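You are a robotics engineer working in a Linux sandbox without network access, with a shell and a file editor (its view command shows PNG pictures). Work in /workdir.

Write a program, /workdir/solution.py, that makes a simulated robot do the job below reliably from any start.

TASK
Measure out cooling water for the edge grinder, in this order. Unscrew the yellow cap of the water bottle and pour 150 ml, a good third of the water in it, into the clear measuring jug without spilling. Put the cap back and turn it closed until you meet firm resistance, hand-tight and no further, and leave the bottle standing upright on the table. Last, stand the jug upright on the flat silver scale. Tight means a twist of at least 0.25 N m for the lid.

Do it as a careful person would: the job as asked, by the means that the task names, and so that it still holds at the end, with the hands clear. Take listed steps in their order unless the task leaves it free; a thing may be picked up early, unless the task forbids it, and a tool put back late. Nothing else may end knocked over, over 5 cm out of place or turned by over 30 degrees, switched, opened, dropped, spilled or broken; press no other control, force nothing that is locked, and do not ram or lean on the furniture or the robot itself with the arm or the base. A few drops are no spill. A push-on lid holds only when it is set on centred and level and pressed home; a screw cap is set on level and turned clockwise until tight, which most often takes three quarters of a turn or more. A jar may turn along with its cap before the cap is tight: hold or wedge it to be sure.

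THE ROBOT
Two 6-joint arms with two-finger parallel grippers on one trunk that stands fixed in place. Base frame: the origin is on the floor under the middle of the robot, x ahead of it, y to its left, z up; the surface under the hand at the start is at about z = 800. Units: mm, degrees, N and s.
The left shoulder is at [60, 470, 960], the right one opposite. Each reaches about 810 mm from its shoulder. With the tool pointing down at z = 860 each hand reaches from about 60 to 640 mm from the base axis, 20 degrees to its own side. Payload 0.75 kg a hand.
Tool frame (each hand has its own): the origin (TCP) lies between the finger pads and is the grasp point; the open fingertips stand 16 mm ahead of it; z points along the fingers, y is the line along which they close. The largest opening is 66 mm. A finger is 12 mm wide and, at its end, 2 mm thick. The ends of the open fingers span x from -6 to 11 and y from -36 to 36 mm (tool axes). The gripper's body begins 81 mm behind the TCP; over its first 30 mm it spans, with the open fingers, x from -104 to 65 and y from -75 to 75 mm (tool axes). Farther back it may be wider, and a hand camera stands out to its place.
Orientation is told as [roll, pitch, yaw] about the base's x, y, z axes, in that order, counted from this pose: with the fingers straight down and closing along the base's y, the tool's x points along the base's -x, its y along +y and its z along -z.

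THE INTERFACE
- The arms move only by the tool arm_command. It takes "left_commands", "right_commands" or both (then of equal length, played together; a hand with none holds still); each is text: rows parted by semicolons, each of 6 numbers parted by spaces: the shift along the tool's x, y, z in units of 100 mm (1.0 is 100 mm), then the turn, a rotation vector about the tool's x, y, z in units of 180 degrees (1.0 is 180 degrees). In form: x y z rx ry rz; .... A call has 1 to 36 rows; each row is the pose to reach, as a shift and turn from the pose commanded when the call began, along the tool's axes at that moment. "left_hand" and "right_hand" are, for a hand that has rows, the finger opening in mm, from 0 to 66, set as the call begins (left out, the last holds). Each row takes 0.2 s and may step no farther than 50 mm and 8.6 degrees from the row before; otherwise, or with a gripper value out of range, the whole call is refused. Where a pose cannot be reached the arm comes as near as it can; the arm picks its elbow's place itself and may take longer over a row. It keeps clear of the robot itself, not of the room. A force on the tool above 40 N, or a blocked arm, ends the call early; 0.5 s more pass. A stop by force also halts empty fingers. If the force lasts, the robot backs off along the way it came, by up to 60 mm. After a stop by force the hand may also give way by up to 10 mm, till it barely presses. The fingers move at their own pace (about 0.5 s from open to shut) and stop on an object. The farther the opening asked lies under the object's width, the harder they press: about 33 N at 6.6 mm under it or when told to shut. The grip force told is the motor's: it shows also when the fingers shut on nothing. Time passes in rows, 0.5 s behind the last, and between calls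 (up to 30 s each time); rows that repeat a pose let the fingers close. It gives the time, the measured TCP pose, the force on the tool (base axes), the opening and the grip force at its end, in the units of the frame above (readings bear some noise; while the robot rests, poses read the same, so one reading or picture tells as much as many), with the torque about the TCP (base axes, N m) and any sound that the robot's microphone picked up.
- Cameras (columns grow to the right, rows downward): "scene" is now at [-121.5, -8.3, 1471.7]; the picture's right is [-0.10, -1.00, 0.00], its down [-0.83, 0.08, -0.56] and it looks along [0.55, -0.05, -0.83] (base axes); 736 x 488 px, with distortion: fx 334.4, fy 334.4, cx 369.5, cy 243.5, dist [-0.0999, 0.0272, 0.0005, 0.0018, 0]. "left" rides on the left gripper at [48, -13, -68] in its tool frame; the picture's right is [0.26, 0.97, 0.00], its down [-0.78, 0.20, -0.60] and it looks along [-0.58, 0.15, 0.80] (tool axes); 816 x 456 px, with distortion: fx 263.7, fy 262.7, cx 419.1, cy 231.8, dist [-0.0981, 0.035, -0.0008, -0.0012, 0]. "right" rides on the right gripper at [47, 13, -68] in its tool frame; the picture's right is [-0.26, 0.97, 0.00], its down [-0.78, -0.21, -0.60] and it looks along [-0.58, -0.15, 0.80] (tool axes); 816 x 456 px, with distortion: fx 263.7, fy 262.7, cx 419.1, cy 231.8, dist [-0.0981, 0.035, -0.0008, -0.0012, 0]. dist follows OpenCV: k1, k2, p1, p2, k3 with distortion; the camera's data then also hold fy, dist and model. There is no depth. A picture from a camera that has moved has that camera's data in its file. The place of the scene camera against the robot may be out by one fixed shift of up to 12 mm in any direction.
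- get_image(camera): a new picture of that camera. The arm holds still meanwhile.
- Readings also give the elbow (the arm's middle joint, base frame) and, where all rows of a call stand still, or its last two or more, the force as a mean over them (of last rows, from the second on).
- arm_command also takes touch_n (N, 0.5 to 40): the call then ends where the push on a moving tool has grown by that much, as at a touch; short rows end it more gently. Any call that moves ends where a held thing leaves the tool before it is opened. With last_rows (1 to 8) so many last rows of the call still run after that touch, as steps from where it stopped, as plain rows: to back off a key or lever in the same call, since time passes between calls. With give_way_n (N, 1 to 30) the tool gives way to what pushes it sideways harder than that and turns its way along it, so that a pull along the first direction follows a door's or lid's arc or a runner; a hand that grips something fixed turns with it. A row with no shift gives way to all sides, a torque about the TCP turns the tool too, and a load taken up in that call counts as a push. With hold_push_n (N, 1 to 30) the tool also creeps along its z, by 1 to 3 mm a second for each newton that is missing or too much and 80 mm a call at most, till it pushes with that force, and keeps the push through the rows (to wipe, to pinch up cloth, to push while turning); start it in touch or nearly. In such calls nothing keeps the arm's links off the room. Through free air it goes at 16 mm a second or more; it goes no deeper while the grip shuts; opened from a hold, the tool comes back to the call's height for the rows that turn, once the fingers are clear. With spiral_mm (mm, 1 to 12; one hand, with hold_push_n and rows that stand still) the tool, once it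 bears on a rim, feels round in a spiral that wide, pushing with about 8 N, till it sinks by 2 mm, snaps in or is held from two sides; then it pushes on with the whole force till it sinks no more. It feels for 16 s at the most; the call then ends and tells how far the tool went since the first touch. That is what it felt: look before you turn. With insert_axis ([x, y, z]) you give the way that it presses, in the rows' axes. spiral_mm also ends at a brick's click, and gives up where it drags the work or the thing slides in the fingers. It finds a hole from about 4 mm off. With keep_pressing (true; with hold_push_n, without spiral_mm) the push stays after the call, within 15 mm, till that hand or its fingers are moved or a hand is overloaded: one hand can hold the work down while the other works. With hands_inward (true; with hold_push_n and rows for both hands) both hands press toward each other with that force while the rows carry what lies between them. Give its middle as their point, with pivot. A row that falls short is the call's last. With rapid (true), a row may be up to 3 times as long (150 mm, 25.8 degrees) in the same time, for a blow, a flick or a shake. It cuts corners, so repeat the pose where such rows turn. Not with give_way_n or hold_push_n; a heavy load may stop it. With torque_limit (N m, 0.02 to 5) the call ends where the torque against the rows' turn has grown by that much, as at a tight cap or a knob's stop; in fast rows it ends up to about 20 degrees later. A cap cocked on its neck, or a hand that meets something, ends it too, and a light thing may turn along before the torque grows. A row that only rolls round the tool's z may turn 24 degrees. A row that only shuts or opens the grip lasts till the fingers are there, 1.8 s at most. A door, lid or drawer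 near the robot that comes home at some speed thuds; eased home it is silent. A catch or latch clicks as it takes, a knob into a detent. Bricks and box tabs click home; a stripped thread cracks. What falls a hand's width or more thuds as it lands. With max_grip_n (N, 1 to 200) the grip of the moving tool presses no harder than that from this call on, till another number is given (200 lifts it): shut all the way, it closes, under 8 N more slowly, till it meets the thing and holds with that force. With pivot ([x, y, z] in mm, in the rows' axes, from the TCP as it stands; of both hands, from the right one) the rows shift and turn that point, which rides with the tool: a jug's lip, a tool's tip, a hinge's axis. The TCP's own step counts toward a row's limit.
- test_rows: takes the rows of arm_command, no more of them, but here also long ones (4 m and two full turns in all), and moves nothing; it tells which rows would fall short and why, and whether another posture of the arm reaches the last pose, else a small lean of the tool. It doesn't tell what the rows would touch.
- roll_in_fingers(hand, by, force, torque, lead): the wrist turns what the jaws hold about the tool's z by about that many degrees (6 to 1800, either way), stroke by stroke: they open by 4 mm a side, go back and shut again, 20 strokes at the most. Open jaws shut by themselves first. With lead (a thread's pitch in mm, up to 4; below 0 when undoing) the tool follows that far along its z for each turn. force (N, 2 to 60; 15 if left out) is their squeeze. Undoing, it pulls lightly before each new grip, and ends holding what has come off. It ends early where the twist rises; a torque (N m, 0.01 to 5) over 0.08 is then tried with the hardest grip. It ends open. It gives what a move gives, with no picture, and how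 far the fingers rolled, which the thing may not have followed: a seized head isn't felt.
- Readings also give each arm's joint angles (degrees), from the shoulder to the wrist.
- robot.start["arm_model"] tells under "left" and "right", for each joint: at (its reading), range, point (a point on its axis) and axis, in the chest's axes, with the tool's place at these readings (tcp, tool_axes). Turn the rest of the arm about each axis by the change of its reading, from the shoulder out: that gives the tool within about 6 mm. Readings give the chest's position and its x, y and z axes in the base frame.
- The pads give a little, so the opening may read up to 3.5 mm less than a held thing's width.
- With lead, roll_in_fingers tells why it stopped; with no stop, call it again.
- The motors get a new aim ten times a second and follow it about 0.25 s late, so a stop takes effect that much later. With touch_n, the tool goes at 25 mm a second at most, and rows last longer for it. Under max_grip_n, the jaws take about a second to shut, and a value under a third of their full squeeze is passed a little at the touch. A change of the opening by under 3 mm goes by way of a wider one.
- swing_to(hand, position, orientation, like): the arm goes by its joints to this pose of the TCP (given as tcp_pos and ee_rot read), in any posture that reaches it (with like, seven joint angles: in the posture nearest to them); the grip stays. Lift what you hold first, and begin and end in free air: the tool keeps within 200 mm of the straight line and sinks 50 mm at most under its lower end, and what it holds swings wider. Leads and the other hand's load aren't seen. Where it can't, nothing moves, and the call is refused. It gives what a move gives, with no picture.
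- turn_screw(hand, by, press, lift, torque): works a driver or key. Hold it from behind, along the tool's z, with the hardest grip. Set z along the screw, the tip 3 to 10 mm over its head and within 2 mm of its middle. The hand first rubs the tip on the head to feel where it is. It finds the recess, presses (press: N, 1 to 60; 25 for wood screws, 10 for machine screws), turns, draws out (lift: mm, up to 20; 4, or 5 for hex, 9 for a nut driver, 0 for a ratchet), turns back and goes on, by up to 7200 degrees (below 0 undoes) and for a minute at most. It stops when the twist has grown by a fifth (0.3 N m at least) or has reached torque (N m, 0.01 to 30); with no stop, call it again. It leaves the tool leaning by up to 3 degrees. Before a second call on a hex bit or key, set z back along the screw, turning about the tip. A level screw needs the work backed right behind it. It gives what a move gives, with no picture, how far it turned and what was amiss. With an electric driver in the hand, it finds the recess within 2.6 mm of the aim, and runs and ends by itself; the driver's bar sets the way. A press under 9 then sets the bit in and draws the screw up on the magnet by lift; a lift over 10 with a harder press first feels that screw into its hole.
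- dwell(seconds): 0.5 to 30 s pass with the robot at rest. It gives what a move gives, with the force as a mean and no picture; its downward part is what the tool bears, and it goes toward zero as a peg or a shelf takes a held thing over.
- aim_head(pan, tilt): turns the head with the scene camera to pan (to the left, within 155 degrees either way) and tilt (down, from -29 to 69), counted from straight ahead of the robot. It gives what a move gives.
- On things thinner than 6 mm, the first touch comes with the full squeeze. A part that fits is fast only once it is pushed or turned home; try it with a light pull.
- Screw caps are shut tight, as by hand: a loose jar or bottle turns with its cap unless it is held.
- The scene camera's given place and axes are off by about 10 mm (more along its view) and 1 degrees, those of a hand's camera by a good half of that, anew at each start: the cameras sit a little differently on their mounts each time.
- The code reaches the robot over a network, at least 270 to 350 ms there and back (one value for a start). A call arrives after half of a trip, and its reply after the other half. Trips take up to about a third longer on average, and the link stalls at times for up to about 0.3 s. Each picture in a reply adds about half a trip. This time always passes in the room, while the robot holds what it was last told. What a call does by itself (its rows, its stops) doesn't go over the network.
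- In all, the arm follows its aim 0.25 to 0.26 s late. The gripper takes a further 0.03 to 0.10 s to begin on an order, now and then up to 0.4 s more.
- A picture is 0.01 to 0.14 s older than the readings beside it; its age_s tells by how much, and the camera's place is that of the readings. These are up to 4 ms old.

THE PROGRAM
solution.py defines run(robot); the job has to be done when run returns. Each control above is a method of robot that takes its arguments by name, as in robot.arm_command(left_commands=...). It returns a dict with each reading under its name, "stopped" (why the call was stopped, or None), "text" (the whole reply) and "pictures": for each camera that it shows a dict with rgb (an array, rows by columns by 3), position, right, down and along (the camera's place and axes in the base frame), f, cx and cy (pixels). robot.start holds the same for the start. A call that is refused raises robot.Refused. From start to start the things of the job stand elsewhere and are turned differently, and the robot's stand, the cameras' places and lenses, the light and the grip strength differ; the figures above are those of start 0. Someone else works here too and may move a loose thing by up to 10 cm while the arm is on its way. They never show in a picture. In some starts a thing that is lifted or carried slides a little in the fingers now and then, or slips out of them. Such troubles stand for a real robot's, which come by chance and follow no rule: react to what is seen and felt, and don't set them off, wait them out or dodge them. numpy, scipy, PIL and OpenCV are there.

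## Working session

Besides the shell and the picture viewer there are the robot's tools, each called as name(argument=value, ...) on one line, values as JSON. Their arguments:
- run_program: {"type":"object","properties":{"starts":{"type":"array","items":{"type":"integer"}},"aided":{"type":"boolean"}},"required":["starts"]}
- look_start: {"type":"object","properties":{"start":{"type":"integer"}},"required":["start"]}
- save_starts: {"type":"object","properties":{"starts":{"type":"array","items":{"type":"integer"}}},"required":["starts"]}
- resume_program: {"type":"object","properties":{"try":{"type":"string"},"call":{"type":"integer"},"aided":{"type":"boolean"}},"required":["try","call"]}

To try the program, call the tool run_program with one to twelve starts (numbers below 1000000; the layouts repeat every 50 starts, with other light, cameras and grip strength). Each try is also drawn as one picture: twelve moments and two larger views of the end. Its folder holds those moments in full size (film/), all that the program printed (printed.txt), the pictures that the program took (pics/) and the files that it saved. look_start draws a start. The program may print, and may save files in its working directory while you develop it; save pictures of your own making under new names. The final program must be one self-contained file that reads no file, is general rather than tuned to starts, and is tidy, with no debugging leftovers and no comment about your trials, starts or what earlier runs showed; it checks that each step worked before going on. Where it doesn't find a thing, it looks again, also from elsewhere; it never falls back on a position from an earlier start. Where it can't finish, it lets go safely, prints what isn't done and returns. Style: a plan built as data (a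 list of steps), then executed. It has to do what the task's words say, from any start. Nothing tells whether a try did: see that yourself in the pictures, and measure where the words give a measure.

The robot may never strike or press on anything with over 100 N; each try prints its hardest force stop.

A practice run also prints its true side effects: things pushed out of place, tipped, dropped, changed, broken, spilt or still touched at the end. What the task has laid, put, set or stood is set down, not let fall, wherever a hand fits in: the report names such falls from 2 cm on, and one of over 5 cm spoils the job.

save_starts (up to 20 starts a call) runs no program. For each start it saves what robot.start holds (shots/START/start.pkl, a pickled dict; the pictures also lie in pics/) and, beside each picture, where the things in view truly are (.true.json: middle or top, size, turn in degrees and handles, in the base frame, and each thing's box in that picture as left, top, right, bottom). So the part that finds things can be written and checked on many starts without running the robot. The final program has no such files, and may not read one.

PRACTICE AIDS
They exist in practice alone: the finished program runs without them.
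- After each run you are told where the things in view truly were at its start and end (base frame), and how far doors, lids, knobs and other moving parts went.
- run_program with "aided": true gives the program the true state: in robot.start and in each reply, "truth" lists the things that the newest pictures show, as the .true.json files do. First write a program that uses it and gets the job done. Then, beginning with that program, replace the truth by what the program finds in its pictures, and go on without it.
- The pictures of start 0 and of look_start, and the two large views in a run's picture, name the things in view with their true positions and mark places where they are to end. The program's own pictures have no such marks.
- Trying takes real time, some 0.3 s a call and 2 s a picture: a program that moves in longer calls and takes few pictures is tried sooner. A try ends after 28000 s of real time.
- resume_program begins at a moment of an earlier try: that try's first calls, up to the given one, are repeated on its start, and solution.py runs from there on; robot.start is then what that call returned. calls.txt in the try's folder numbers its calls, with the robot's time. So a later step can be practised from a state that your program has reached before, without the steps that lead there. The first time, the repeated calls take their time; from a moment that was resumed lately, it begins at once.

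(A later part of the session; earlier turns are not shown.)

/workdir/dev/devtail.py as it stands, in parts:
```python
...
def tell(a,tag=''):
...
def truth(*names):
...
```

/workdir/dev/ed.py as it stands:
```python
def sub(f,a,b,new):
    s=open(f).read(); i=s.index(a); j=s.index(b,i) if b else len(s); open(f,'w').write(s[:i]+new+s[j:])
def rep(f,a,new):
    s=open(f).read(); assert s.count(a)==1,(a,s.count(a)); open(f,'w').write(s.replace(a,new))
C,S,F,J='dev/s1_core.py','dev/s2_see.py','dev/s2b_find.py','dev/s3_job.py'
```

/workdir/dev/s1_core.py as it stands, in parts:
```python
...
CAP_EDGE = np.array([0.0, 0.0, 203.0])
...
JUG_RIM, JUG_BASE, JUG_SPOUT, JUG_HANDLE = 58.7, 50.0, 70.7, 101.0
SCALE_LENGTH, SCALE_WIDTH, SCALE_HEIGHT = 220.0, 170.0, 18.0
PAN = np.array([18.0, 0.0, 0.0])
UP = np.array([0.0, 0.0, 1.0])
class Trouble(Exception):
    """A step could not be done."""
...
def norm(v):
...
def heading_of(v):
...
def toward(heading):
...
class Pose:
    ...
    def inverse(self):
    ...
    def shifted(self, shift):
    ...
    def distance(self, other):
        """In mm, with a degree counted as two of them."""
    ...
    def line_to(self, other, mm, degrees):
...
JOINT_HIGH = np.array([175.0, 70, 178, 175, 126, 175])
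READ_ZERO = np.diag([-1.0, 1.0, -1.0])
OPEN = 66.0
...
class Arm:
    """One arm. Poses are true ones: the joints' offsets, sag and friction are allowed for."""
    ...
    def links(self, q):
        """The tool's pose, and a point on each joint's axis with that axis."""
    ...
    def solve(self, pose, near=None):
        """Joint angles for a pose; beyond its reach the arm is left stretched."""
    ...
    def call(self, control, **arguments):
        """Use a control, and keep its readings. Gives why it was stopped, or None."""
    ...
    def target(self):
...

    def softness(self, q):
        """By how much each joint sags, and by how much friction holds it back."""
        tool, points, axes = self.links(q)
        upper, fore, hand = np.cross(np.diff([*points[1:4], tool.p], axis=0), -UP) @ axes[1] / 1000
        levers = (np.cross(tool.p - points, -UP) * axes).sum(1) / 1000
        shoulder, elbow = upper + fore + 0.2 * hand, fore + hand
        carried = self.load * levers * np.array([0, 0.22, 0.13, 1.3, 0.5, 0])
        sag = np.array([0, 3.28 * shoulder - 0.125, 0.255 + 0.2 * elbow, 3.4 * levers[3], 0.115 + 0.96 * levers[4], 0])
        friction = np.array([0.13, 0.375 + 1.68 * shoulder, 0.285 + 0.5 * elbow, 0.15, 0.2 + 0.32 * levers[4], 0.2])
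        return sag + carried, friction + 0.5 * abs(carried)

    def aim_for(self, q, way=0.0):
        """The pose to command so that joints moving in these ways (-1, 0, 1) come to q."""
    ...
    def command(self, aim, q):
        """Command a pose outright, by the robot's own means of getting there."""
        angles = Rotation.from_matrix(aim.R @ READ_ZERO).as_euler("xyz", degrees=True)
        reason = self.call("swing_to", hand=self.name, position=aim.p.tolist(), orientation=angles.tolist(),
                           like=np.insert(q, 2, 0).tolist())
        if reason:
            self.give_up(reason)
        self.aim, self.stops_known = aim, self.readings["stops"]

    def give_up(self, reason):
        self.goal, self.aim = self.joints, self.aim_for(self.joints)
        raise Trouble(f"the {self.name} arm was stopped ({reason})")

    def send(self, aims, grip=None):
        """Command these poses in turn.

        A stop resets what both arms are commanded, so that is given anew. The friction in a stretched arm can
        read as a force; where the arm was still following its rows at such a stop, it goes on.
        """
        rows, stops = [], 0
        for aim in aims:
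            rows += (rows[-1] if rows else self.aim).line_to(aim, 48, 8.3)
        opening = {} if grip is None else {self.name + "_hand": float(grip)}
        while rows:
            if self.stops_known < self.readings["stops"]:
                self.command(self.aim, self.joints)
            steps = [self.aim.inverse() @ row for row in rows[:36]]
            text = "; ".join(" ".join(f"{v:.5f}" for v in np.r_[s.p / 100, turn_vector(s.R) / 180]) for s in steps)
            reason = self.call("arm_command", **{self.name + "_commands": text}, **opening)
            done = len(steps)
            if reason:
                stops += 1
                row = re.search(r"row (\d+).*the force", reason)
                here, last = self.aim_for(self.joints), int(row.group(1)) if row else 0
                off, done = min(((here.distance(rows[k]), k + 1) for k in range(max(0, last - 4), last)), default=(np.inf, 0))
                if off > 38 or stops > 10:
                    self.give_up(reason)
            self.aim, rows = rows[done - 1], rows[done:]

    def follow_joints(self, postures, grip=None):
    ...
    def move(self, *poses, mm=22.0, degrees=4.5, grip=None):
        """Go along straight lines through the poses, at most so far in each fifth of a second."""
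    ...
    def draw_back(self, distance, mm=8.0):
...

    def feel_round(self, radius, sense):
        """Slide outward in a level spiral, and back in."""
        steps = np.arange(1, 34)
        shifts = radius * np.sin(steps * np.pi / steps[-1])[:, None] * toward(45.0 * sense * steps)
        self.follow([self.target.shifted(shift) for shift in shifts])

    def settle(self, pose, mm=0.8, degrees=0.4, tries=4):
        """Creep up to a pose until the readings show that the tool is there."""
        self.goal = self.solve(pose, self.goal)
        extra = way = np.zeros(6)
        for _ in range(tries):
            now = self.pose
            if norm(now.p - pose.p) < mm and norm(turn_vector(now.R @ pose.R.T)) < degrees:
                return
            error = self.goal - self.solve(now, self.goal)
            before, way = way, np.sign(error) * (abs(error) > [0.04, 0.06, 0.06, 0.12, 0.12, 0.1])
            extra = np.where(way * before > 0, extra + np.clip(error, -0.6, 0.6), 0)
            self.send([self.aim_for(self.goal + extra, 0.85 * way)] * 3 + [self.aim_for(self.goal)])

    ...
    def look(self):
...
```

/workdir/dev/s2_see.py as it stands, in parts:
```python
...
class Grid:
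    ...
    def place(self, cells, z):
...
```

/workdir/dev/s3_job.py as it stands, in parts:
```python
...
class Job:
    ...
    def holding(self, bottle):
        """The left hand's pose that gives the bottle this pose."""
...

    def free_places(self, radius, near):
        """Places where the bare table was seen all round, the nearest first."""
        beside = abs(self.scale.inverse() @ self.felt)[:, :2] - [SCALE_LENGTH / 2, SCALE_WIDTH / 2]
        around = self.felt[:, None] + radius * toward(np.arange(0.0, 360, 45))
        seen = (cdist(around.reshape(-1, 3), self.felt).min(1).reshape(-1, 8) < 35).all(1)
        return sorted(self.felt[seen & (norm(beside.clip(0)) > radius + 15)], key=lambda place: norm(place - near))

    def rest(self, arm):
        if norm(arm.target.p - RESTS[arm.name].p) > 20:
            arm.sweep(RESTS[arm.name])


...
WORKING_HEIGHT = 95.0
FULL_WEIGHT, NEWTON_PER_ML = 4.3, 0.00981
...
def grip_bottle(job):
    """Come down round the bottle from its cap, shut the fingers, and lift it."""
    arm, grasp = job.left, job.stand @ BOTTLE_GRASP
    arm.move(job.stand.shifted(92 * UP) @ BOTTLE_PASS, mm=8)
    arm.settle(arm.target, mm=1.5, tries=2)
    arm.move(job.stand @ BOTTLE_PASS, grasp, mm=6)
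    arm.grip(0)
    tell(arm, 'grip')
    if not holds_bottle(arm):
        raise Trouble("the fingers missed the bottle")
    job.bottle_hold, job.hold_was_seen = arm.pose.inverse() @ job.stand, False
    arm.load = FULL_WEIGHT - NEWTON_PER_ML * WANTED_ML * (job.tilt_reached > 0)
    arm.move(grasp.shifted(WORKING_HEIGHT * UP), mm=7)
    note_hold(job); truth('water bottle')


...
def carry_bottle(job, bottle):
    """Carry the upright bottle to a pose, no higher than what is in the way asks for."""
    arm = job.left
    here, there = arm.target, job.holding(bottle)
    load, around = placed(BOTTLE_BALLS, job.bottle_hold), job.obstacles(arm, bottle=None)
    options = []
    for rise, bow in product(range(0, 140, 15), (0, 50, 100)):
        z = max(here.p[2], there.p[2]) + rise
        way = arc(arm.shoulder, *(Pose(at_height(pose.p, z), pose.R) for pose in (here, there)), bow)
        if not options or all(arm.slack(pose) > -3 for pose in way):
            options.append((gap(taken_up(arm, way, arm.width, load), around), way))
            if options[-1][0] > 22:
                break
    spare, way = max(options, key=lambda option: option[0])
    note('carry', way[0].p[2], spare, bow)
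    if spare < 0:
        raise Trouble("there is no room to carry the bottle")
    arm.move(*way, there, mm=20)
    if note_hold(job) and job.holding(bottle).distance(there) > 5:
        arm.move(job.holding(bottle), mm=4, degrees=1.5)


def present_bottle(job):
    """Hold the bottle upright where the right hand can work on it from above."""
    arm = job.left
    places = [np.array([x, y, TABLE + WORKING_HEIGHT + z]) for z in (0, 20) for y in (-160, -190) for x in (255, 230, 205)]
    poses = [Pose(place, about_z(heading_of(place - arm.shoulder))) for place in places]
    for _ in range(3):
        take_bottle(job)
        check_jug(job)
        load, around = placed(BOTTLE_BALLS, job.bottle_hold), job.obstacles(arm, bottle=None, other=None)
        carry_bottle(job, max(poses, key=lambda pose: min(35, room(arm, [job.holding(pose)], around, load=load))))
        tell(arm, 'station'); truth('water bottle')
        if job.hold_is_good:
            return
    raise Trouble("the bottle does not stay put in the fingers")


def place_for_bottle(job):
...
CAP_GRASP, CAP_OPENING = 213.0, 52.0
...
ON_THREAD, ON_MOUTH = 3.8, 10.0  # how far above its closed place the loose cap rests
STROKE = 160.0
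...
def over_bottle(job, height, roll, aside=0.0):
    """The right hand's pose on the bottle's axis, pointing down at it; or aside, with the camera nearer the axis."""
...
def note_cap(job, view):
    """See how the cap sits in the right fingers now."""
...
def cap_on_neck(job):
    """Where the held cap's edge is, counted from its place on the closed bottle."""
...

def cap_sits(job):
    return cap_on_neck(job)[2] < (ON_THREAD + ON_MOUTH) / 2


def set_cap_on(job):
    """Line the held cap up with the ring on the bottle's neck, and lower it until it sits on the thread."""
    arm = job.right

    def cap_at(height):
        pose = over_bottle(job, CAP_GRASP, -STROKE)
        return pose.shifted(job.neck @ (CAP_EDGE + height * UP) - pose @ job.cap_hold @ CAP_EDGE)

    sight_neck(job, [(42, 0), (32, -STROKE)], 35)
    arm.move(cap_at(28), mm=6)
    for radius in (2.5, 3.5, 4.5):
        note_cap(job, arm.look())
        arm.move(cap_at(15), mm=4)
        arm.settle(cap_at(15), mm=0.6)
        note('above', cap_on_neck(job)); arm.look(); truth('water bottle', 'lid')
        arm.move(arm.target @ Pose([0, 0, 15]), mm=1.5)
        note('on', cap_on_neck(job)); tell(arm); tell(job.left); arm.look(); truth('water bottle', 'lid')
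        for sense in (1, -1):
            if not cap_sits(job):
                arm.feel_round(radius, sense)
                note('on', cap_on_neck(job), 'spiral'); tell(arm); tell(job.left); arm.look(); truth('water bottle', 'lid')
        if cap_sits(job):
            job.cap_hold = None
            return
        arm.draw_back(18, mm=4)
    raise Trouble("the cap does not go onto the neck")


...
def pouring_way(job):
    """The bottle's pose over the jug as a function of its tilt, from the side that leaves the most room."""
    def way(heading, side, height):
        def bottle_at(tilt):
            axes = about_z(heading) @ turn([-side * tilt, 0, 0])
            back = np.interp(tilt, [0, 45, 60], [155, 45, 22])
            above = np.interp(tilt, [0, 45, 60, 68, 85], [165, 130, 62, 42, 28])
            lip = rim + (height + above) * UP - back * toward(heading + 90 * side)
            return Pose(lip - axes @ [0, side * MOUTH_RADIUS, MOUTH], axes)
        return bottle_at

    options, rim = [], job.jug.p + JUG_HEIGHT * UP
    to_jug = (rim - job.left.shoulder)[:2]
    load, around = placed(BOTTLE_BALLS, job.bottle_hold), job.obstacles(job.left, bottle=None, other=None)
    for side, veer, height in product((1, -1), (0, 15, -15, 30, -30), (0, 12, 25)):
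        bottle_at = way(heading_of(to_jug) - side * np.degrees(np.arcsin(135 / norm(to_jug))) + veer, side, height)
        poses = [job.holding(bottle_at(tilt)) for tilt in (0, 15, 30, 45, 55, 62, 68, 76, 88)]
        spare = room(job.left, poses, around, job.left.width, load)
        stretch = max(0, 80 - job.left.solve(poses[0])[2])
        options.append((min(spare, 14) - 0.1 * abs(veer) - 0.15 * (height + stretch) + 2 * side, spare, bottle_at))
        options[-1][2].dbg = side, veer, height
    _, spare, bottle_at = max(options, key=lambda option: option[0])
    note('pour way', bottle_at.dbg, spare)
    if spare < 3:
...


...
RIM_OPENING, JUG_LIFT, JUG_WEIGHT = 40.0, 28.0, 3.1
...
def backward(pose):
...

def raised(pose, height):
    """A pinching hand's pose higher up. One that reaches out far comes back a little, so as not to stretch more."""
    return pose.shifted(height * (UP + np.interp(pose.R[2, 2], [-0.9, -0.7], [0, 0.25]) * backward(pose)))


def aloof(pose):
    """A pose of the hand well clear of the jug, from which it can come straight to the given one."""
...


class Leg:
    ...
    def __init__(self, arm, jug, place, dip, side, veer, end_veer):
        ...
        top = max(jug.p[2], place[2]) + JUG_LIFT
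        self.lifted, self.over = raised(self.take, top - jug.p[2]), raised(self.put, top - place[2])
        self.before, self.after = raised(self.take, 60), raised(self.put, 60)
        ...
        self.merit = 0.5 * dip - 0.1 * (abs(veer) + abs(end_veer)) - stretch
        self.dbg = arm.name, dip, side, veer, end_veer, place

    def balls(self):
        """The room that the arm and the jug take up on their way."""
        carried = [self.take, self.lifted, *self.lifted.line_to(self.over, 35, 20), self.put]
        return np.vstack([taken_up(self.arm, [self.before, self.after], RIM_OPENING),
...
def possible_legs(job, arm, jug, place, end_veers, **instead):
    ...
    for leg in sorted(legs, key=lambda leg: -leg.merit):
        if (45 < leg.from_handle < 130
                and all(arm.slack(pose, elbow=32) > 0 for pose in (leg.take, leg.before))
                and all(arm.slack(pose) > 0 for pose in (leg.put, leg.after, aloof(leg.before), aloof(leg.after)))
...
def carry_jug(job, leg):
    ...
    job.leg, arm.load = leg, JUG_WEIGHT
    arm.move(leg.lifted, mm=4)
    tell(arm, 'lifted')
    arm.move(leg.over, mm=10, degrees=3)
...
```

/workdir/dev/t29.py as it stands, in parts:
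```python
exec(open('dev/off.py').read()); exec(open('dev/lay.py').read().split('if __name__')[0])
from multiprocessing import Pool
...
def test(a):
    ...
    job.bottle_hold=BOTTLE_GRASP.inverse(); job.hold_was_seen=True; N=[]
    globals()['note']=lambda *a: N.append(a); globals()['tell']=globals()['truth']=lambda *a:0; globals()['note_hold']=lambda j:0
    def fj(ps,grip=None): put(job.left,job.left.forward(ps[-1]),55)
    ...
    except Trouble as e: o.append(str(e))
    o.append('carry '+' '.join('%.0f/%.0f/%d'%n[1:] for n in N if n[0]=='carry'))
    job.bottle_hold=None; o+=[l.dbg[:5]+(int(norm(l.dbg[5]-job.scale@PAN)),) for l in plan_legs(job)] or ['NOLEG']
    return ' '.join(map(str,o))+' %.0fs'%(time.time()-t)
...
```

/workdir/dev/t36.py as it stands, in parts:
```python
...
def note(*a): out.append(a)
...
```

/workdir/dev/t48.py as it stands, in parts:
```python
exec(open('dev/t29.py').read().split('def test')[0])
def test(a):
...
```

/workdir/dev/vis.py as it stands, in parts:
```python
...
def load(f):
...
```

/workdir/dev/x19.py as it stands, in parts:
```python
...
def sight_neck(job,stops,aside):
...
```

```bash
cd /workdir
for s in 24 26; do awk 'f||/screw the cap back/{f=1;print}' runs/019_start$s/n.txt | sed -n '1,/== stand the bottle/p' | grep -E "TRUE (lid|water)|\] (on|above) |TROUBLE|yellow 3| right " | sed -E 's/^\[([0-9]+) [0-9]+\] +/\1 /; s/TRUE //; s/water bottle/B/; s/\.0\b//g; s/ q \[[^]]*\]//; s/\[[0-9]+, [0-9]+\]$//' | tr -s ' ' | awk '/ (on|above) |yellow|TROUBLE/{printf "\n"} {if($2=="right"){sub(/.*err/,"err"); sub(/\] \[[^]]*\] w.*/,"]")} printf "%s | ", $0}' | cut -c1-200; echo; done; grep twist runs/019_start26/n.txt | awk '{printf "%s:%s/%s%s%s%s ", $4,$6,$7,$8,$(NF-1)",",$NF}' | cut -c1-2500
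```

```text
102 B [245, -161, 996] 131 0  | 
108 yellow 3 [ 0.6 0.4 217.3] moved [0.8 0. 4.6] share 0.77 | 
113 above [-0.2 -0. 15.2] | 114 B [244, -162, 1002] 131 0  | 114 lid [246, -162, 1120] 88 0  | 
115 on [-0.3 -0.9 9.9] | err [-1.4 -1.8 8.7] [ 1.5 -0.9 0.1] F [ 5. 7.5 15.1] | 116 B [244, -162, 1000] 131 0  | 116 lid [245, -164, 1113] 88 2  | 
117 on [-1.2 0.2 9.8] spiral | err [-0.9 -0.6 5.3] [ 1. -0.6 0.1] F [ 5.3 7.2 12.3] | 118 B [245, -161, 996] 131 0  | 118 lid [245, -163, 1109] 88 1  | 
119 on [-1. -0. 9.5] spiral | err [-0.8 -0.7 4.3] [ 0.9 -0.4 -0. ] F [1.4 2.9 4.4] | 120 B [245, -161, 996] 131 0  | 120 lid [245, -163, 1108] 88 1  | 
122 yellow 3 [ 0.7 0.4 217.2] moved [ 0.1 -0. -0.1] share 0.77 | 
127 above [-0.6 -0.9 13.5] | 128 B [244, -162, 999] 131 1  | 128 lid [246, -164, 1116] 88 0  | 
129 on [0. 0.2 9.9] | err [-1.3 -1.2 10.4] [ 1.7 -1.1 -0.1] F [-3.5 -4.2 2.1] | 130 B [244, -162, 998] 131 1  | 130 lid [245, -164, 1111] 88 2  | 
131 on [-0.4 0.7 9.8] spiral | err [-0.9 -0.8 6.2] [ 1. -0.4 -0.1] F [2.6 6.7 9.7] | 132 B [244, -161, 994] 131 1  | 132 lid [245, -163, 1107] 88 1  | 
133 on [-1.7 0.4 9.5] spiral | err [-2.1 -1. 5. ] [ 1. -0.5 0.1] F [-1.7 -2. 0.3] | 134 B [244, -160, 993] 131 2  | 134 lid [244, -163, 1106] 88 1  | 
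136 yellow 3 [ 0.5 0.4 217.3] moved [-0.1 -0. 0.1] share 0.81 | 
140 above [ 0.6 -0. 13.9] | 141 B [244, -161, 997] 131 3  | 141 lid [247, -163, 1114] 88 0  | 
142 on [ 0.2 -0.7 9. ] | err [-1.2 -1.8 9.5] [ 1.6 -0.9 0.1] F [ 3.8 5.4 15.9] | 143 B [244, -161, 996] 131 3  | 143 lid [245, -165, 1108] 88 2  | 
144 on [-0.5 0.6 9.1] spiral | err [-0.9 -0.6 6. ] [ 1.1 -0.7 -0.1] F [-4. -4.3 -1. ] | 145 B [244, -160, 992] 131 3  | 145 lid [246, -164, 1105] 88 1  | 
146 on [-1.7 -0.1 8.6] spiral | err [-1.2 -0.8 5. ] [ 0.9 -0.5 0.3] F [ 3.6 5.1 10.7] | 147 B [244, -159, 992] 131 5  | 147 lid [245, -164, 1104] 88 1  | 
148 TROUBLE the cap does not go onto the neck | 151 B [244, -159, 994] 131 5  | 151 lid [247, -163, 1117] 88 0  | 159 B [243, -163, 1006] 130 1  | 
165 yellow 3 [ 0.6 0.4 217.2] moved [ 0.1 0. -0.1] share 0.79 | 
168 above [-0.1 0.2 15.4] | 169 B [244, -162, 1006] 130 1  | 169 lid [243, -160, 1124] 88 1  | 
170 on [ 0.2 -1.1 4.4] | err [-0.3 -1.4 4.1] [ 0.5 -0.5 -0. ] F [ 6. 9.1 13.7] | 171 B [244, -162, 1006] 130 1  | 171 lid [243, -162, 1112] 88 1  | 184 B [244, -163, 1006] 130 1  | 184 lid [243, -162,

96 B [257, -161, 1000] -53 0  | 
102 yellow 3 [ 0.4 -0.3 217.1] moved [1.3 0. 2. ] share 0.75 | 
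107 above [-0.1 0.2 13.4] | 108 B [256, -161, 1003] -53 0  | 108 lid [259, -160, 1121] -94 0  | 
109 on [-0. -0.4 8.8] | err [-1. -1.3 7.9] [ 1.4 -0.7 0.2] F [-0.1 0. 3. ] | 110 B [256, -161, 1002] -53 0  | 110 lid [258, -162, 1115] -94 2  | 
111 on [-0.3 -0.5 8.8] spiral | err [-0.8 -1.3 5.4] [ 1. -0.6 0. ] F [1.5 2. 6. ] | 112 B [256, -161, 999] -53 0  | 112 lid [258, -161, 1113] -94 1  | 
113 on [-0.9 0.4 8.4] spiral | err [-0.9 -0.6 4.4] [ 0.8 -0.4 0.2] F [3.2 5.3 7.3] | 114 B [256, -161, 999] -53 0  | 114 lid [258, -161, 1112] -94 1  | 
116 yellow 3 [ 0.4 -0.3 217. ] moved [ 0. 0. -0.1] share 0.77 | 
120 above [-0.2 -0.7 14.1] | 121 B [256, -161, 1002] -53 1  | 121 lid [258, -162, 1120] -94 0  | 
122 on [ 1.1 -0.7 8.7] | err [-0.8 -1.5 9. ] [ 1.3 -0.8 -0. ] F [-0.6 0.7 6. ] | 123 B [255, -161, 1001] -53 1  | 123 lid [258, -163, 1114] -94 2  | 
124 on [-0.8 0.5 8.3] spiral | err [-1.2 -0.1 5.6] [ 1. -0.5 -0. ] F [ 5.8 10.3 15.4] | 125 B [255, -160, 997] -53 2  | 125 lid [257, -161, 1110] -94 1  | 
126 on [-2. -0.7 7.5] spiral | err [-1.1 -0.7 4.5] [ 0.9 -0.5 -0. ] F [-2. -1.7 0.3] | 127 B [256, -159, 996] -53 4  | 127 lid [257, -162, 1109] -94 1  | 
129 yellow 3 [ 0.4 -0.3 217. ] moved [0. 0. 0.] share 0.83 | 
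134 above [ 0.8 0.6 12.6] | 135 B [256, -160, 1000] -53 5  | 135 lid [260, -160, 1118] -94 0  | 
136 on [-0.3 -1.1 7.5] | err [-1. -1.5 8.5] [ 1.1 -0.7 0.2] F [ 4.6 6. 13.8] | 137 B [256, -159, 999] -53 5  | 137 lid [258, -162, 1112] -94 1  | 
138 on [-1. 0. 7.] spiral | err [-1.9 -0.6 5.1] [ 1. -0.5 -0. ] F [-1.4 0.3 1.9] | 139 B [255, -159, 996] -53 5  | 139 lid [257, -162, 1109] -94 1  | 
140 on [-1.4 -0.3 6.9] spiral | err [-0.8 -0.3 4.5] [ 0.8 -0.4 0.1] F [-1.8 -2.4 -1.3] | 141 B [256, -158, 996] -53 6  | 141 lid [258, -161, 1108] -94 1  | 190 B [256, -160, 1003] -53 0  | 190 lid [25

50.37:0.04/0.08[-2.2,220.5] 58.37:0.0/-0.01[-1.3,219.7] 66.37:0.07/0.01[-1.5,218.3] 74.37:0.09/-0.06[-1.8,218.1] 82.37:0.1/-0.02[-1.8,217.9] 90.37:0.06/-0.06[-1.7,217.9] 98.37:0.09/-0.07[-1.9,217.8] 106.37:0.08/-0.03[-1.9,217.7] 114.37:0.05/-0.04[-1.9,217.7] 122.37:0.07/-0.08[-1.9,217.6] 130.37:0.06/-0.08[-2.1,217.6] 138.37:0.13/-0.04[-2.1,217.5] 146.37:0.1/-0.06[-2.2,217.4] 154.37:0.07/-0.03[-2.5,217.2] 162.37:0.13/-0.09[-2.5,217.2] -51.93:0.02/0.04[-0.1,212.7] -43.93:0.05/0.0[-0.1,212.5] -35.93:0.09/-0.02[-0.1,212.4] -27.93:0.05/0.07[-0.2,212.2] -19.93:0.06/0.04[-0.2,212.1] -11.93:0.06/-0.01[-0.1,212.1] -3.93:-0.03/0.06[212.,] 4.07:0.07/-0.01[-0.2,211.8] 12.07:0.07/0.01[0.1,211.8] 20.07:0.04/-0.03[0.,211.6] 28.07:0.02/0.0[0.1,211.6] 36.07:-0.01/0.01[0.,211.6] 44.07:0.07/-0.03[0.2,211.7] 52.07:-0.04/0.02[0.1,211.5] 60.07:0.05/-0.01[0.3,211.5] 68.07:0.07/0.02[0.3,211.4] 76.07:0.09/0.02[0.3,211.3] 84.07:0.02/0.04[211.,] 92.07:0.14/-0.12[0.2,210.9] 100.07:0.33/-0.24[0.4,210.8] 104.07:0.39/-0.31[0.4,210.8] 108.07:0.5/-0.38[0.1,210.8] 
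```

```bash
cd /workdir && cat > dev/t53.py <<'E'
import re,glob,sys,numpy as np
np.set_printoptions(precision=1,suppress=True,linewidth=200)
num=lambda s: np.array([float(x) for x in re.findall(r'-?\d+\.?\d*',s)])
A=[]
for r in sorted(sum([glob.glob(f'runs/{p}_*') for p in sys.argv[1:]],[])):
    L=open(r+'/n.txt').read().split('\n'); ev=[]; inj=np.zeros(3)
    for i,l in enumerate(L):
        if 'inject' in l: inj=num(l.split('inject')[1])
        m=re.search(r'\] (above|on) \[([^]]*)\]',l)
        if m:
            B,C=[num(next(x for x in L[i:] if n in x).split(n)[1])[:3] for n in('TRUE water bottle','TRUE lid')]
            ev.append((m.group(1)+('S' if 'spiral' in l else ''),num(m.group(2)),C-B))
    if not ev: continue
    seat=ev[-1][2]
    print(r[5:],'inj',inj[:2],'seat',seat,' | '.join('%s est %s true %s'%(k,e,(t-seat)[:2]) for k,e,t in ev[:2]),len(ev))
    if len(ev)<9: A.append(np.r_[(ev[0][2]-seat-ev[0][1]-inj)[:2],(ev[-1][1]+inj)[:2]])
print(np.mean(A,0),np.std(A,0))
E
python3 dev/t53.py 015 016 017 018 019; grep -n "above" runs/018_start2[345]/n.txt | head -20 | cut -c1-90
```

```text
015_start0 inj [0. 0.] seat [ -1.  -1. 106.] above est [ 0.1 -0.6 14.5] true [0. 1.] | on est [ 0.1 -0.3  3.2] true [0. 0.] 2
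015_start11 inj [0. 0.] seat [ -1.  -1. 107.] above est [ 0.1 -0.5 14.6] true [0. 1.] | on est [ 0.2 -0.5  3.1] true [0. 0.] 2
015_start16 inj [0. 0.] seat [ -2.   2. 106.] above est [ 0.1 -0.  12.7] true [0. 1.] | on est [0.4 0.  2.6] true [0. 0.] 2
015_start18 inj [0. 0.] seat [  0.  -1. 107.] above est [-0.1  0.  14.9] true [1. 0.] | on est [0.4 0.2 2.9] true [0. 0.] 2
015_start3 inj [0. 0.] seat [ -1.  -2. 106.] above est [ 0.6 -0.2 14.8] true [0. 1.] | on est [ 1.  -0.8  3.9] true [0. 0.] 2
016_start12 inj [0. 0.] seat [  0.   0. 106.] above est [ 0.2 -0.3 16.6] true [0. 0.] | on est [-0.3 -0.   1. ] true [0. 0.] 2
016_start13 inj [0. 0.] seat [  0.  -1. 110.] above est [ 0.3 -0.3 15.7] true [2. 1.] | on est [-0.6 -1.   5.5] true [0. 0.] 2
016_start19 inj [0. 0.] seat [ -2.   0. 107.] above est [ 0.2  0.1 15.3] true [1. 0.] | on est [0.1 0.5 2.3] true [0. 0.] 2
017_start1 inj [0. 0.] seat [  0.   2. 107.] above est [ 0.4  0.6 14.7] true [0. 2.] | on est [ 0.7 -0.5  5.3] true [0. 0.] 2
017_start15 inj [0. 0.] seat [  0.   0. 106.] above est [ 0.2 -0.6 13.3] true [0. 0.] | on est [0.7 0.1 1.9] true [0. 0.] 2
017_start17 inj [0. 0.] seat [  1.  -4. 107.] above est [ 0.1  0.3 15.2] true [0. 1.] | on est [0.5 1.2 2.3] true [0. 0.] 2
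017_start2 inj [0. 0.] seat [  0.  -1. 107.] above est [-0.1  0.  14.3] true [1. 0.] | on est [-0.1 -0.4  3.1] true [0. 0.] 2
017_start4 inj [0. 0.] seat [ -1.   0. 106.] above est [-0.2  0.3 15.3] true [1. 0.] | on est [0.5 1.  5.4] true [0. 0.] 2
017_start8 inj [0. 0.] seat [ -1.   0. 106.] above est [ 0.4  0.3 14.7] true [2. 1.] | on est [0.6 0.3 2.8] true [0. 0.] 2
018_start20 inj [0. 0.] seat [  0.   2. 106.] above est [ 0.2 -0.2 14.6] true [1. 0.] | on est [-0.2 -0.8  4. ] true [0. 0.] 2
018_start21 inj [0. 0.] seat [  0.   1. 106.] above est [ 0.7 -0.5 13.9] true [1. 0.] | on est [ 0.1 -0.3  3.1] true [0. 0.] 2
018_start22 inj [0. 0.] seat [  1.  -2. 106.] above est [-0.2  0.1 15.1] true [0. 1.] | on est [ 0.  -0.5  3.8] true [0. 0.] 2
018_start23 inj [0. 0.] seat [ -1.   0. 106.] above est [-0.3  0.4 14.9] true [0. 0.] | on est [-0.8 -0.5  8.9] true [-1. -1.] 16
018_start24 inj [0. 0.] seat [  0.   0. 106.] above est [-0.   0.3 14.5] true [0. 0.] | on est [0.3 0.2 8.2] true [-1. -1.] 12
018_start25 inj [0. 0.] seat [  0.   0. 107.] above est [ 0.4  0.1 14.9] true [0. 0.] | on est [ 0.2 -0.5  8.2] true [-1. -1.] 8
018_start26 inj [0. 0.] seat [ -1.   0. 106.] above est [-0.1  0.7 14.5] true [0. 0.] | on est [0.1 0.1 1.1] true [0. 0.] 2
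018_start27 inj [0. 0.] seat [  0.   1. 107.] above est [-0.3  0.7 15. ] true [0. 1.] | on est [0.2 0.2 4.7] true [0. 0.] 2
019_start20 inj [-0.4  2. ] seat [  0.   3. 107.] above est [ 0.2  0.2 14.9] true [-1.  2.] | on est [ 0.4 -0.4  9.1] true [-1.  0.] 3
019_start22 inj [1.9 0.5] seat [  1.  -1. 106.] above est [ 0.3  0.2 13.8] true [2. 2.] | on est [-0.2 -1.2  8.7] true [1. 0.] 3
019_start23 inj [ 0.5 -1.9] seat [  1.  -2. 106.] above est [ 0.4  0.5 14.5] true [ 1. -1.] | on est [ 0.5  1.9 -0.1] true [0. 0.] 2
019_start24 inj [ 2.  -0.3] seat [ -1.   0. 106.] above est [-0.2 -0.  15.2] true [3. 0.] | on est [-0.3 -0.9  9.9] true [ 2. -2.] 14
019_start25 inj [0.1 2. ] seat [  0.   1. 106.] above est [ 0.4  0.5 14. ] true [0. 2.] | on est [-0.3 -0.3 10. ] true [0. 0.] 4
019_start26 inj [1.6 1.2] seat [  2.  -3. 112.] above est [-0.1  0.2 13.4] true [1. 4.] | on est [-0.  -0.4  8.8] true [0. 2.] 12
[0.2 0.5 0.3 0.1] [0.7 0.7 0.4 0.7]
runs/018_start23/n.txt:63:[107 262] above [-0.3  0.4 14.9]
runs/018_start23/n.txt:72:[117 278] above [ 1.1 -1.9 14.4]
runs/018_start23/n.txt:81:[126 292] above [-2.6 -0.1 14.4]
runs/018_start23/n.txt:90:[136 309] above [ 0.2  1.6 13. ]
runs/018_start23/n.txt:99:[146 325] above [-1.7 -2.5 14.4]
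runs/018_start23/n.txt:108:[154 338] above [-1.3  2.5 14.3]
runs/018_start23/n.txt:117:[164 354] above [ 0.4 -1.8 15.1]
runs/018_start23/n.txt:140:[187 404] above [ 0.  -0.  15.1]
runs/018_start24/n.txt:64:[112 265] above [-0.   0.3 14.5]
runs/018_start24/n.txt:73:[118 274] above [ 2.4  0.1 14.5]
runs/018_start24/n.txt:82:[127 289] above [-2.2  0.1 13.7]
runs/018_start24/n.txt:91:[137 304] above [ 1.4  1.7 14.5]
runs/018_start24/n.txt:100:[145 316] above [-1.3 -1.6 15.2]
runs/018_start24/n.txt:109:[155 332] above [-1.1  2.7 15. ]
runs/018_start25/n.txt:64:[111 276] above [ 0.4  0.1 14.9]
runs/018_start25/n.txt:73:[121 293] above [ 2.5  0.6 13. ]
runs/018_start25/n.txt:82:[131 309] above [-2.  -1.3 13.4]
runs/018_start25/n.txt:91:[138 320] above [ 0.9  2.3 14.7]
```

```bash
cd /workdir && cat > dev/t54.py <<'E'
import re,glob,sys,numpy as np,pickle
np.set_printoptions(precision=1,suppress=True,linewidth=200)
for r in sorted(sum([glob.glob(f'runs/{p}_*') for p in sys.argv[1:]],[])):
    N=open(r+'/n.txt').read().split('\n'); L,K=pickle.load(open(r+'/log.pkl','rb'))
    ii=[i for i,l in enumerate(N) if '] above' in l]
    if not ii: continue
    i=ii[0]; c=lambda l:int(l[1:].split()[0]); a=c(N[i]); y=c(N[i-1]); on=next(l for l in N[i:] if '] on ' in l)
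    q=lambda n,s='right': np.delete(L[n-1]['state'][s+'_joint angles'],2)[:5]; p=lambda n,s='left': np.array(L[n-1]['state'][s+'_tcp_pos'])
    print(r[5:].ljust(12),'descent err',q(y+1)-q(a),'settles',a-y-1,'press',q(c(on))-q(a),'left',p(c(on))-p(a),on.split('on ')[1])
E
python3 dev/t54.py 015 017 018 019
```

```text
015_start0   descent err [-0.1  0.3  0.1  0.1 -0.4] settles 4 press [ 0.  -1.5  4.3  0.  -3.6] left [-0.3  0.  -0.4] [ 0.1 -0.3  3.2]
015_start11  descent err [ 0.2  0.   0.1 -0.1 -0.3] settles 4 press [ 0.1 -1.6  4.3  0.  -3.7] left [-0.7 -0.4  0.2] [ 0.2 -0.5  3.1]
015_start16  descent err [-0.1  0.  -0.2  0.2 -0.4] settles 4 press [ 0.1 -1.4  3.8  0.  -3.2] left [-0.2  0.  -0.1] [0.4 0.  2.6]
015_start18  descent err [0.  0.  0.1 0.  0. ] settles 1 press [ 0.  -1.4  4.2  0.1 -3.5] left [-0.5 -0.2  0.1] [0.4 0.2 2.9]
015_start3   descent err [ 0.  -0.2  0.3  0.  -0.3] settles 3 press [ 0.  -1.6  4.4  0.  -3.7] left [-0.5 -0.1 -0.2] [ 1.  -0.8  3.9]
017_start1   descent err [ 0.  -0.1  0.1 -0.1 -0.1] settles 4 press [ 0.1 -1.3  3.8 -0.2 -2.9] left [-0.3  0.1 -1. ] [ 0.7 -0.5  5.3]
017_start15  descent err [ 0.1 -0.3  0.3  0.1 -0.3] settles 4 press [ 0.  -1.1  3.7  0.2 -3.2] left [-0.4 -0.1  0. ] [0.7 0.1 1.9]
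017_start17  descent err [-0.1 -0.3  0.3  0.1 -0.3] settles 1 press [ 0.  -1.2  4.1  0.3 -3.4] left [-0.6 -0.4  0.3] [0.5 1.2 2.3]
017_start2   descent err [ 0.   0.   0.  -0.1 -0.2] settles 1 press [ 0.  -1.1  3.6  0.1 -3.1] left [-0.1  0.2 -0.1] [-0.1 -0.4  3.1]
017_start4   descent err [-0.1  0.4 -0.2  0.1 -0.1] settles 1 press [-0.1 -1.3  3.7  0.4 -3.2] left [-0.3  0.  -0.7] [0.5 1.  5.4]
017_start8   descent err [ 0.  -0.2  0.2 -0.1 -0.2] settles 2 press [ 0.  -1.4  4.1  0.1 -3.3] left [ 0.   0.  -0.1] [0.6 0.3 2.8]
018_start20  descent err [ 0.1  0.2 -0.3 -0.1 -0.1] settles 4 press [ 0.1 -1.2  3.6  0.  -3. ] left [-0.2  0.1 -0.2] [-0.2 -0.8  4. ]
018_start21  descent err [ 0.1 -0.3  0.1  0.  -0.1] settles 4 press [ 0.1 -1.1  3.4  0.1 -3.1] left [0.1 0.  0.1] [ 0.1 -0.3  3.1]
018_start22  descent err [0. 0. 0. 0. 0.] settles 0 press [-0.1 -1.   3.7  0.1 -3.1] left [ 0.5  0.2 -0.7] [ 0.  -0.5  3.8]
018_start23  descent err [0. 0. 0. 0. 0.] settles 0 press [-0.1 -1.6  3.4  0.  -3.2] left [-0.4  0.  -1. ] [-0.8 -0.5  8.9]
018_start24  descent err [-0.1 -0.6  0.6  0.1 -0.6] settles 1 press [ 0.  -1.5  3.3  0.1 -3.1] left [-0.2  0.  -1.2] [0.3 0.2 8.2]
018_start25  descent err [-0.1 -0.4  0.3  0.1 -0.4] settles 3 press [ 0.  -1.6  3.5  0.1 -3.2] left [-0.4  0.  -1.4] [ 0.2 -0.5  8.2]
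018_start26  descent err [-0.1  0.2 -0.2  0.2  0. ] settles 2 press [-0.1 -0.9  3.8  0.3 -3.1] left [0.2 0.1 0.2] [0.1 0.1 1.1]
018_start27  descent err [ 0.   0.   0.3  0.  -0.5] settles 4 press [ 0.1 -1.5  3.9 -0.1 -3.4] left [-0.4 -0.1 -0.5] [0.2 0.2 4.7]
019_start20  descent err [-0.1 -0.2  0.4  0.  -0.3] settles 1 press [-0.1 -1.9  3.9  0.1 -3.4] left [-1.  -0.2 -2.1] [ 0.4 -0.4  9.1]
019_start22  descent err [ 0.1  0.2 -0.2  0.   0.1] settles 4 press [ 0.  -1.7  3.5  0.1 -3. ] left [-0.2  0.  -1.6] [-0.2 -1.2  8.7]
019_start23  descent err [-0.1  0.1  0.   0.1 -0.5] settles 2 press [-0.1 -0.9  4.   0.6 -3.5] left [-0.2 -0.3  0.4] [ 0.5  1.9 -0.1]
019_start24  descent err [ 0.   0.1  0.2 -0.1 -0.3] settles 4 press [ 0.  -1.8  3.6  0.  -3.3] left [-0.3  0.1 -1.8] [-0.3 -0.9  9.9]
019_start25  descent err [ 0.  -0.4  0.2  0.  -0.3] settles 4 press [ 0.  -1.9  3.7  0.  -3.3] left [-0.3  0.  -2.9] [-0.3 -0.3 10. ]
019_start26  descent err [ 0.1  0.1 -0.4 -0.3  0.1] settles 4 press [ 0.  -1.7  3.4  0.  -3.2] left [-0.6  0.  -1.3] [-0.  -0.4  8.8]
```

```bash
cd /workdir
cat > /tmp/e.py <<'E'
exec(open('dev/ed.py').read())
sub(C,"    def feel_round(","    def settle(",'''    def sink(self, shift):
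        """Lower the hand slowly by elbow and wrist alone: a moving shoulder gives way sideways at the least touch."""
        tool, points, axes = self.links(self.goal)
        rates = np.radians(np.cross(axes, tool.p - points)).T * [0, 0, 1, 0, 1, 0]
        end = self.goal + np.linalg.pinv(rates) @ shift
        self.follow_joints(np.linspace(self.goal, end, int(norm(shift) / 1.5) + 2)[1:])

''')
rep(C,'''    def softness(self, q):
        """By how much each joint sags, and by how much friction holds it back."""
        tool, points, axes = self.links(q)
        upper, fore, hand = np.cross(np.diff([*points[1:4], tool.p], axis=0), -UP) @ axes[1] / 1000
''','''    def overhangs(self, q):
        """How far the upper arm, the forearm and the hand each reach out from the shoulder's axis, in metres."""
        tool, points, axes = self.links(q)
        return np.cross(np.diff([*points[1:4], tool.p], axis=0), -UP) @ axes[1] / 1000

    def strain(self, pose, load):
        """By how many N m the shoulder bears more than it is sure to lift."""
        return max(0.0, self.overhangs(self.solve(pose)) @ (LINK_WEIGHTS + load) - SURE_TORQUE)

    def eased(self, pose, load):
        """The pose drawn in so far that the shoulder can lift the load from there."""
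        return pose.shifted(55 * self.strain(pose, load) * toward(heading_of(self.shoulder - pose.p)))

    def softness(self, q):
        """By how much each joint sags, and by how much friction holds it back."""
        tool, points, axes = self.links(q)
        upper, fore, hand = self.overhangs(q)
''')
rep(C,"READ_ZERO =","LINK_WEIGHTS, SURE_TORQUE = np.array([19.6, 11.35, 3.86]), 10.5\nREAD_ZERO =")
sub(C,'''        reason = self.call("swing_to"''','''    def give_up''','''        for _ in range(3):
            reason = self.call("swing_to", hand=self.name, position=aim.p.tolist(), orientation=angles.tolist(),
                               like=np.insert(q, 2, 0).tolist())
            if not reason:
                self.aim, self.stops_known = aim, self.readings["stops"]
                return
            if self.aim_for(self.joints).distance(aim) > FREE_LAG:
                break
        self.give_up(reason)

''')
rep(C,"if off > 38 or","if off > FREE_LAG or")
rep(C,"READ_ZERO =","FREE_LAG = 38.0  # how far an arm that nothing holds back may trail its command\nREAD_ZERO =")
sub(J,"def cap_sits","def set_cap_on","")
sub(J,"    def cap_at(height):",'    raise Trouble("the cap does not go onto the neck")','''    def cap_at(place):
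        pose = over_bottle(job, CAP_GRASP, -STROKE)
        return pose.shifted(job.neck @ CAP_EDGE + place - pose @ job.cap_hold @ CAP_EDGE)

    sight_neck(job, [(42, 0), (32, -STROKE)], 35)
    arm.move(cap_at(28 * UP), mm=6)
    for aside in [np.zeros(3), *(1.5 * toward(np.arange(55.0, 720, 144)))]:
        note_cap(job, arm.look())
        arm.move(cap_at(aside + 20 * UP), mm=4)
        arm.settle(arm.target, mm=0.6)
        for height in (16.5, 13):
            arm.sink(aside + height * UP - cap_on_neck(job))
        note('above', cap_on_neck(job)); arm.look(); truth('water bottle', 'lid')
        arm.sink(-12 * UP)
        note('on', cap_on_neck(job)); tell(arm); tell(job.left); arm.look(); truth('water bottle', 'lid')
        if cap_on_neck(job)[2] < (ON_THREAD + ON_MOUTH) / 2:
            job.cap_hold = None
            return
        arm.draw_back(22, mm=4)
''')
# bottle
rep(J,"    arm.move(grasp.shifted(WORKING_HEIGHT * UP), mm=7)\n","    eased = arm.eased(grasp, arm.load)\n    arm.move(eased.shifted(6 * UP), eased.shifted(WORKING_HEIGHT * UP), mm=7)\n")
rep(J,"    here, there = arm.target, job.holding(bottle)\n","    here, there = arm.eased(arm.target, arm.load), job.holding(bottle)\n")
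rep(J,"    arm.move(*way, there, mm=20)\n","    arm.move(*arm.target.line_to(here, 6, 1), *way, there, mm=20)\n")
rep(J,"product((1, -1), (0, 15, -15, 30, -30), (0, 12, 25))","product((1, -1), range(-45, 46, 15), (0, 12, 25))")
rep(J,'''        stretch = max(0, 80 - job.left.solve(poses[0])[2])
        options.append((min(spare, 14) - 0.1 * abs(veer) - 0.15 * (height + stretch) + 2 * side, spare, bottle_at))
        options[-1][2].dbg = side, veer, height
''','''        strain = max(job.left.strain(pose, FULL_WEIGHT) for pose in poses)
        options.append((min(spare, 14) - 0.1 * abs(veer) - 0.15 * height - 12 * strain + 2 * side, spare, bottle_at))
        options[-1][2].dbg = side, veer, height, round(strain, 2)
''')
# jug
sub(J,"def raised(","def aloof",'''def raised(pose, height):
    """A pinching hand's pose higher up, and a little way back so that the arm need not stretch more."""
    return pose.shifted(height * (UP + 0.25 * backward(pose)))


''')
sub(J,"        self.lifted, self.over =","        self.dbg = arm.name",'''        self.eased = arm.eased(self.take, JUG_WEIGHT)
        self.lifted, self.over = raised(self.eased, top - jug.p[2]), raised(self.put, top - place[2])
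        self.before, self.after = raised(self.take, 60), raised(self.put, 60)
        stretch = max(0, 58 - arm.solve(self.take)[2]) + 0.3 * max(0, 58 - arm.solve(self.put)[2])
        self.merit = 0.5 * dip - 0.1 * (abs(veer) + abs(end_veer)) - stretch - 20 * arm.strain(self.take, JUG_WEIGHT)
''')
rep(J,"carried = [self.take, self.lifted,","carried = [self.take, self.eased, self.lifted,")
rep(J,"    arm.move(leg.lifted, mm=4)\n","    arm.move(raised(leg.eased, 4), leg.lifted, mm=4)\n")
sub(J,"    def free_places","    def rest",'''    def from_scale(self, places):
        """How far places are from the scale's edge."""
        return norm((abs(self.scale.inverse() @ places)[..., :2] - [SCALE_LENGTH / 2, SCALE_WIDTH / 2]).clip(0))

    def free_places(self, radius, near):
        """Places where the bare table was seen all round, the nearest first."""
        around = self.felt[:, None] + radius * toward(np.arange(0.0, 360, 45))
        seen = (cdist(around.reshape(-1, 3), self.felt).min(1).reshape(-1, 8) < 35).all(1)
        return sorted(self.felt[seen & (self.from_scale(self.felt) > radius + 15)], key=lambda place: norm(place - near))

''')
rep(J,'''        if (45 < leg.from_handle < 130
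''','''        slide = leg.eased.p - leg.take.p
        if (45 < leg.from_handle < 130
                and (norm(slide) < 5 or job.from_scale(jug.p + slide) > JUG_BASE + 10)
''')
E
python3 /tmp/e.py
cat > /tmp/e2.py <<'E'
import pickle
s=open('dev/lay.py').read()
s=s.replace("    if T:\n","    if not T and glob.glob(f'runs/018_start{s}'):\n        import pickle,os\n        if not os.path.exists(f'dev/lay{s}.json'):\n            for l in pickle.load(open(f'runs/018_start{s}/log.pkl','rb'))[0][:25]:\n                for t in l['truth']: T.setdefault(t['name'],t)\n            json.dump(T,open(f'dev/lay{s}.json','w'))\n        T=json.load(open(f'dev/lay{s}.json'))\n    if T:\n")
open('dev/lay.py','w').write(s)
s=open('dev/t29.py').read()
s=s.replace("globals()['note_hold']=lambda j:0","globals()['note_hold']=globals()['check_jug']=lambda j:0")
s=s.replace("(int(norm(l.dbg[5]-job.scale@PAN)),)","(int(norm(l.dbg[5]-job.scale@PAN)),'q%d/%d s%.1f'%(l.arm.solve(l.take)[2],l.arm.solve(l.put)[2],l.arm.strain(l.take,3.1)))")
s=s.replace("o.append('carry '+","0 and o.append('carry '+")
open('dev/t29.py','w').write(s)
E
python3 /tmp/e2.py; time python3 dev/t29.py 0 | sed 's/np.float64//g' | tr -d "',"
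```

```text
0 0 side 0/81 [ 255. -160.  895.] ((1 0 12 0.0) 15) moved 0/81 (right 75 -1 -12 0 0 q57/101 s0.0) 2s
1 0 side 0/171 [ 255. -160.  895.] ((1 0 12 0.0) 16) moved 0/171 (left 42 1 0 0 0 q71/57 s0.0) 2s
2 0 side 0/85 [ 255. -160.  895.] ((1 0 12 0.0) 16) moved 93/154 (left 60 1 0 25 0 q90/55 s0.0) 3s
3 0 side 0/62 [ 255. -160.  895.] ((1 0 12 0.0) 16) moved 0/62 (left 35 1 -12 0 19 q86/46 s0.0) 2s
4 0 side 0/35 [ 255. -160.  895.] ((1 0 12 0.0) 16) moved 110/118 (left 50 1 -12 25 0 q65/46 s0.0) 2s
5 0 side 0/86 [ 255. -160.  895.] ((1 0 12 (0.05)) 16) moved 0/86 (right 60 -1 -12 0 0 q59/112 s0.0) 2s
6 0 side 0/100 [ 255. -160.  895.] ((1 -15 25 0.0) 23) moved 0/100 (right 75 -1 -24 0 0 q60/107 s0.0) 2s
7 0 side 0/40 [ 255. -160.  895.] ((1 15 12 0.0) 14) moved 90/89 (right 60 -1 -24 0 0 q65/96 s0.0) 3s
8 0 side 0/91 [ 255. -160.  895.] ((1 0 12 0.0) 16) moved 0/91 (left 42 1 0 0 0 q70/49 s0.0) 2s
9 0 side 0/61 [ 255. -160.  895.] ((1 0 12 0.0) 15) moved 0/61 (right 60 -1 -24 0 0 q64/105 s0.0) 3s
10 0 side 0/135 [ 255. -160.  895.] ((1 0 12 0.0) 16) moved 0/135 (left 60 1 12 25 0 q59/55 s0.0) 2s
11 0 side 0/108 [ 255. -160.  895.] ((1 0 12 (0.07)) 16) moved 81/164 (left 35 1 0 0 19 q72/46 s0.0) 2s
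12 0 side 0/53 [ 255. -160.  895.] ((1 15 12 0.0) 16) moved 91/83 (left 60 -1 0 -25 0 q89/55 s0.0) 3s
13 0 side 0/92 [ 255. -160.  895.] ((1 -45 12 0.0) 14) moved 100/189 (left 35 1 24 0 0 q69/44 s0.1) 2s
14 0 side 0/66 [ 255. -160.  895.] ((1 0 12 0.0) 15) moved 0/66 (right 60 -1 -24 0 0 q64/105 s0.0) 2s
15 0 side 0/55 [ 255. -160.  895.] ((1 0 25 0.0) 20) moved 0/55 (left 60 1 48 25 0 q69/55 s0.0) 2s
16 0 side 0/19 [ 255. -160.  895.] ((1 0 12 0.0) 14) moved 92/83 (right 60 -1 -12 0 0 q64/105 s0.0) 3s
17 0 side 0/45 [ 255. -160.  895.] ((1 0 12 0.0) 16) moved 87/125 (left 50 -1 0 -25 0 q73/46 s0.0) 2s
18 0 side -10/35 [ 255. -160.  895.] ((1 -30 12 0.0) 16) moved 103/94 (right 60 -1 -24 0 0 q56/105 s0.0) 3s
19 0 side 0/83 [ 255. -160.  895.] ((1 0 12 0.0) 16) moved 0/83 (left 60 1 -12 25 0 q73/55 s0.0) 3s
20 0 side 0/53 [ 255. -160.  895.] ((1 0 12 0.0) 16) moved 95/145 (left 35 -1 12 0 19 q81/46 s0.0) 3s
21 0 side 0/100 [ 255. -160.  895.] ((1 0 12 (0.18)) 16) moved 102/146 (left 35 1 12 0 0 q73/44 s0.0) 2s
22 0 side 0/109 [ 255. -160.  895.] ((1 -30 25 0.0) 14) moved 134/165 (left 35 1 12 0 0 q58/44 s0.7) 2s
23 0 side 0/31 [ 255. -160.  895.] ((1 0 12 0.0) 16) moved 0/31 (right 60 1 36 0 0 q62/105 s0.0) 3s
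24 0 side 0/53 [ 255. -160.  895.] ((1 0 12 0.0) 16) moved 0/53 (right 60 -1 -48 0 0 q63/103 s0.0) 3s
25 0 side 0/135 [ 255. -160.  895.] ((1 0 12 0.0) 15) moved 0/135 (right 60 -1 -24 0 0 q64/105 s0.0) 2s
26 0 side 0/78 [ 255. -160.  895.] ((1 0 12 0.0) 16) moved 0/78 (right 50 -1 -24 0 0 q61/104 s0.1) 2s
27 0 side 0/53 [ 255. -160.  895.] ((1 0 12 0.0) 15) moved 0/53 (right 75 -1 -12 0 0 q57/101 s0.0) 2s
real	0m36.678s
user	1m10.760s
sys	0m0.343s
```

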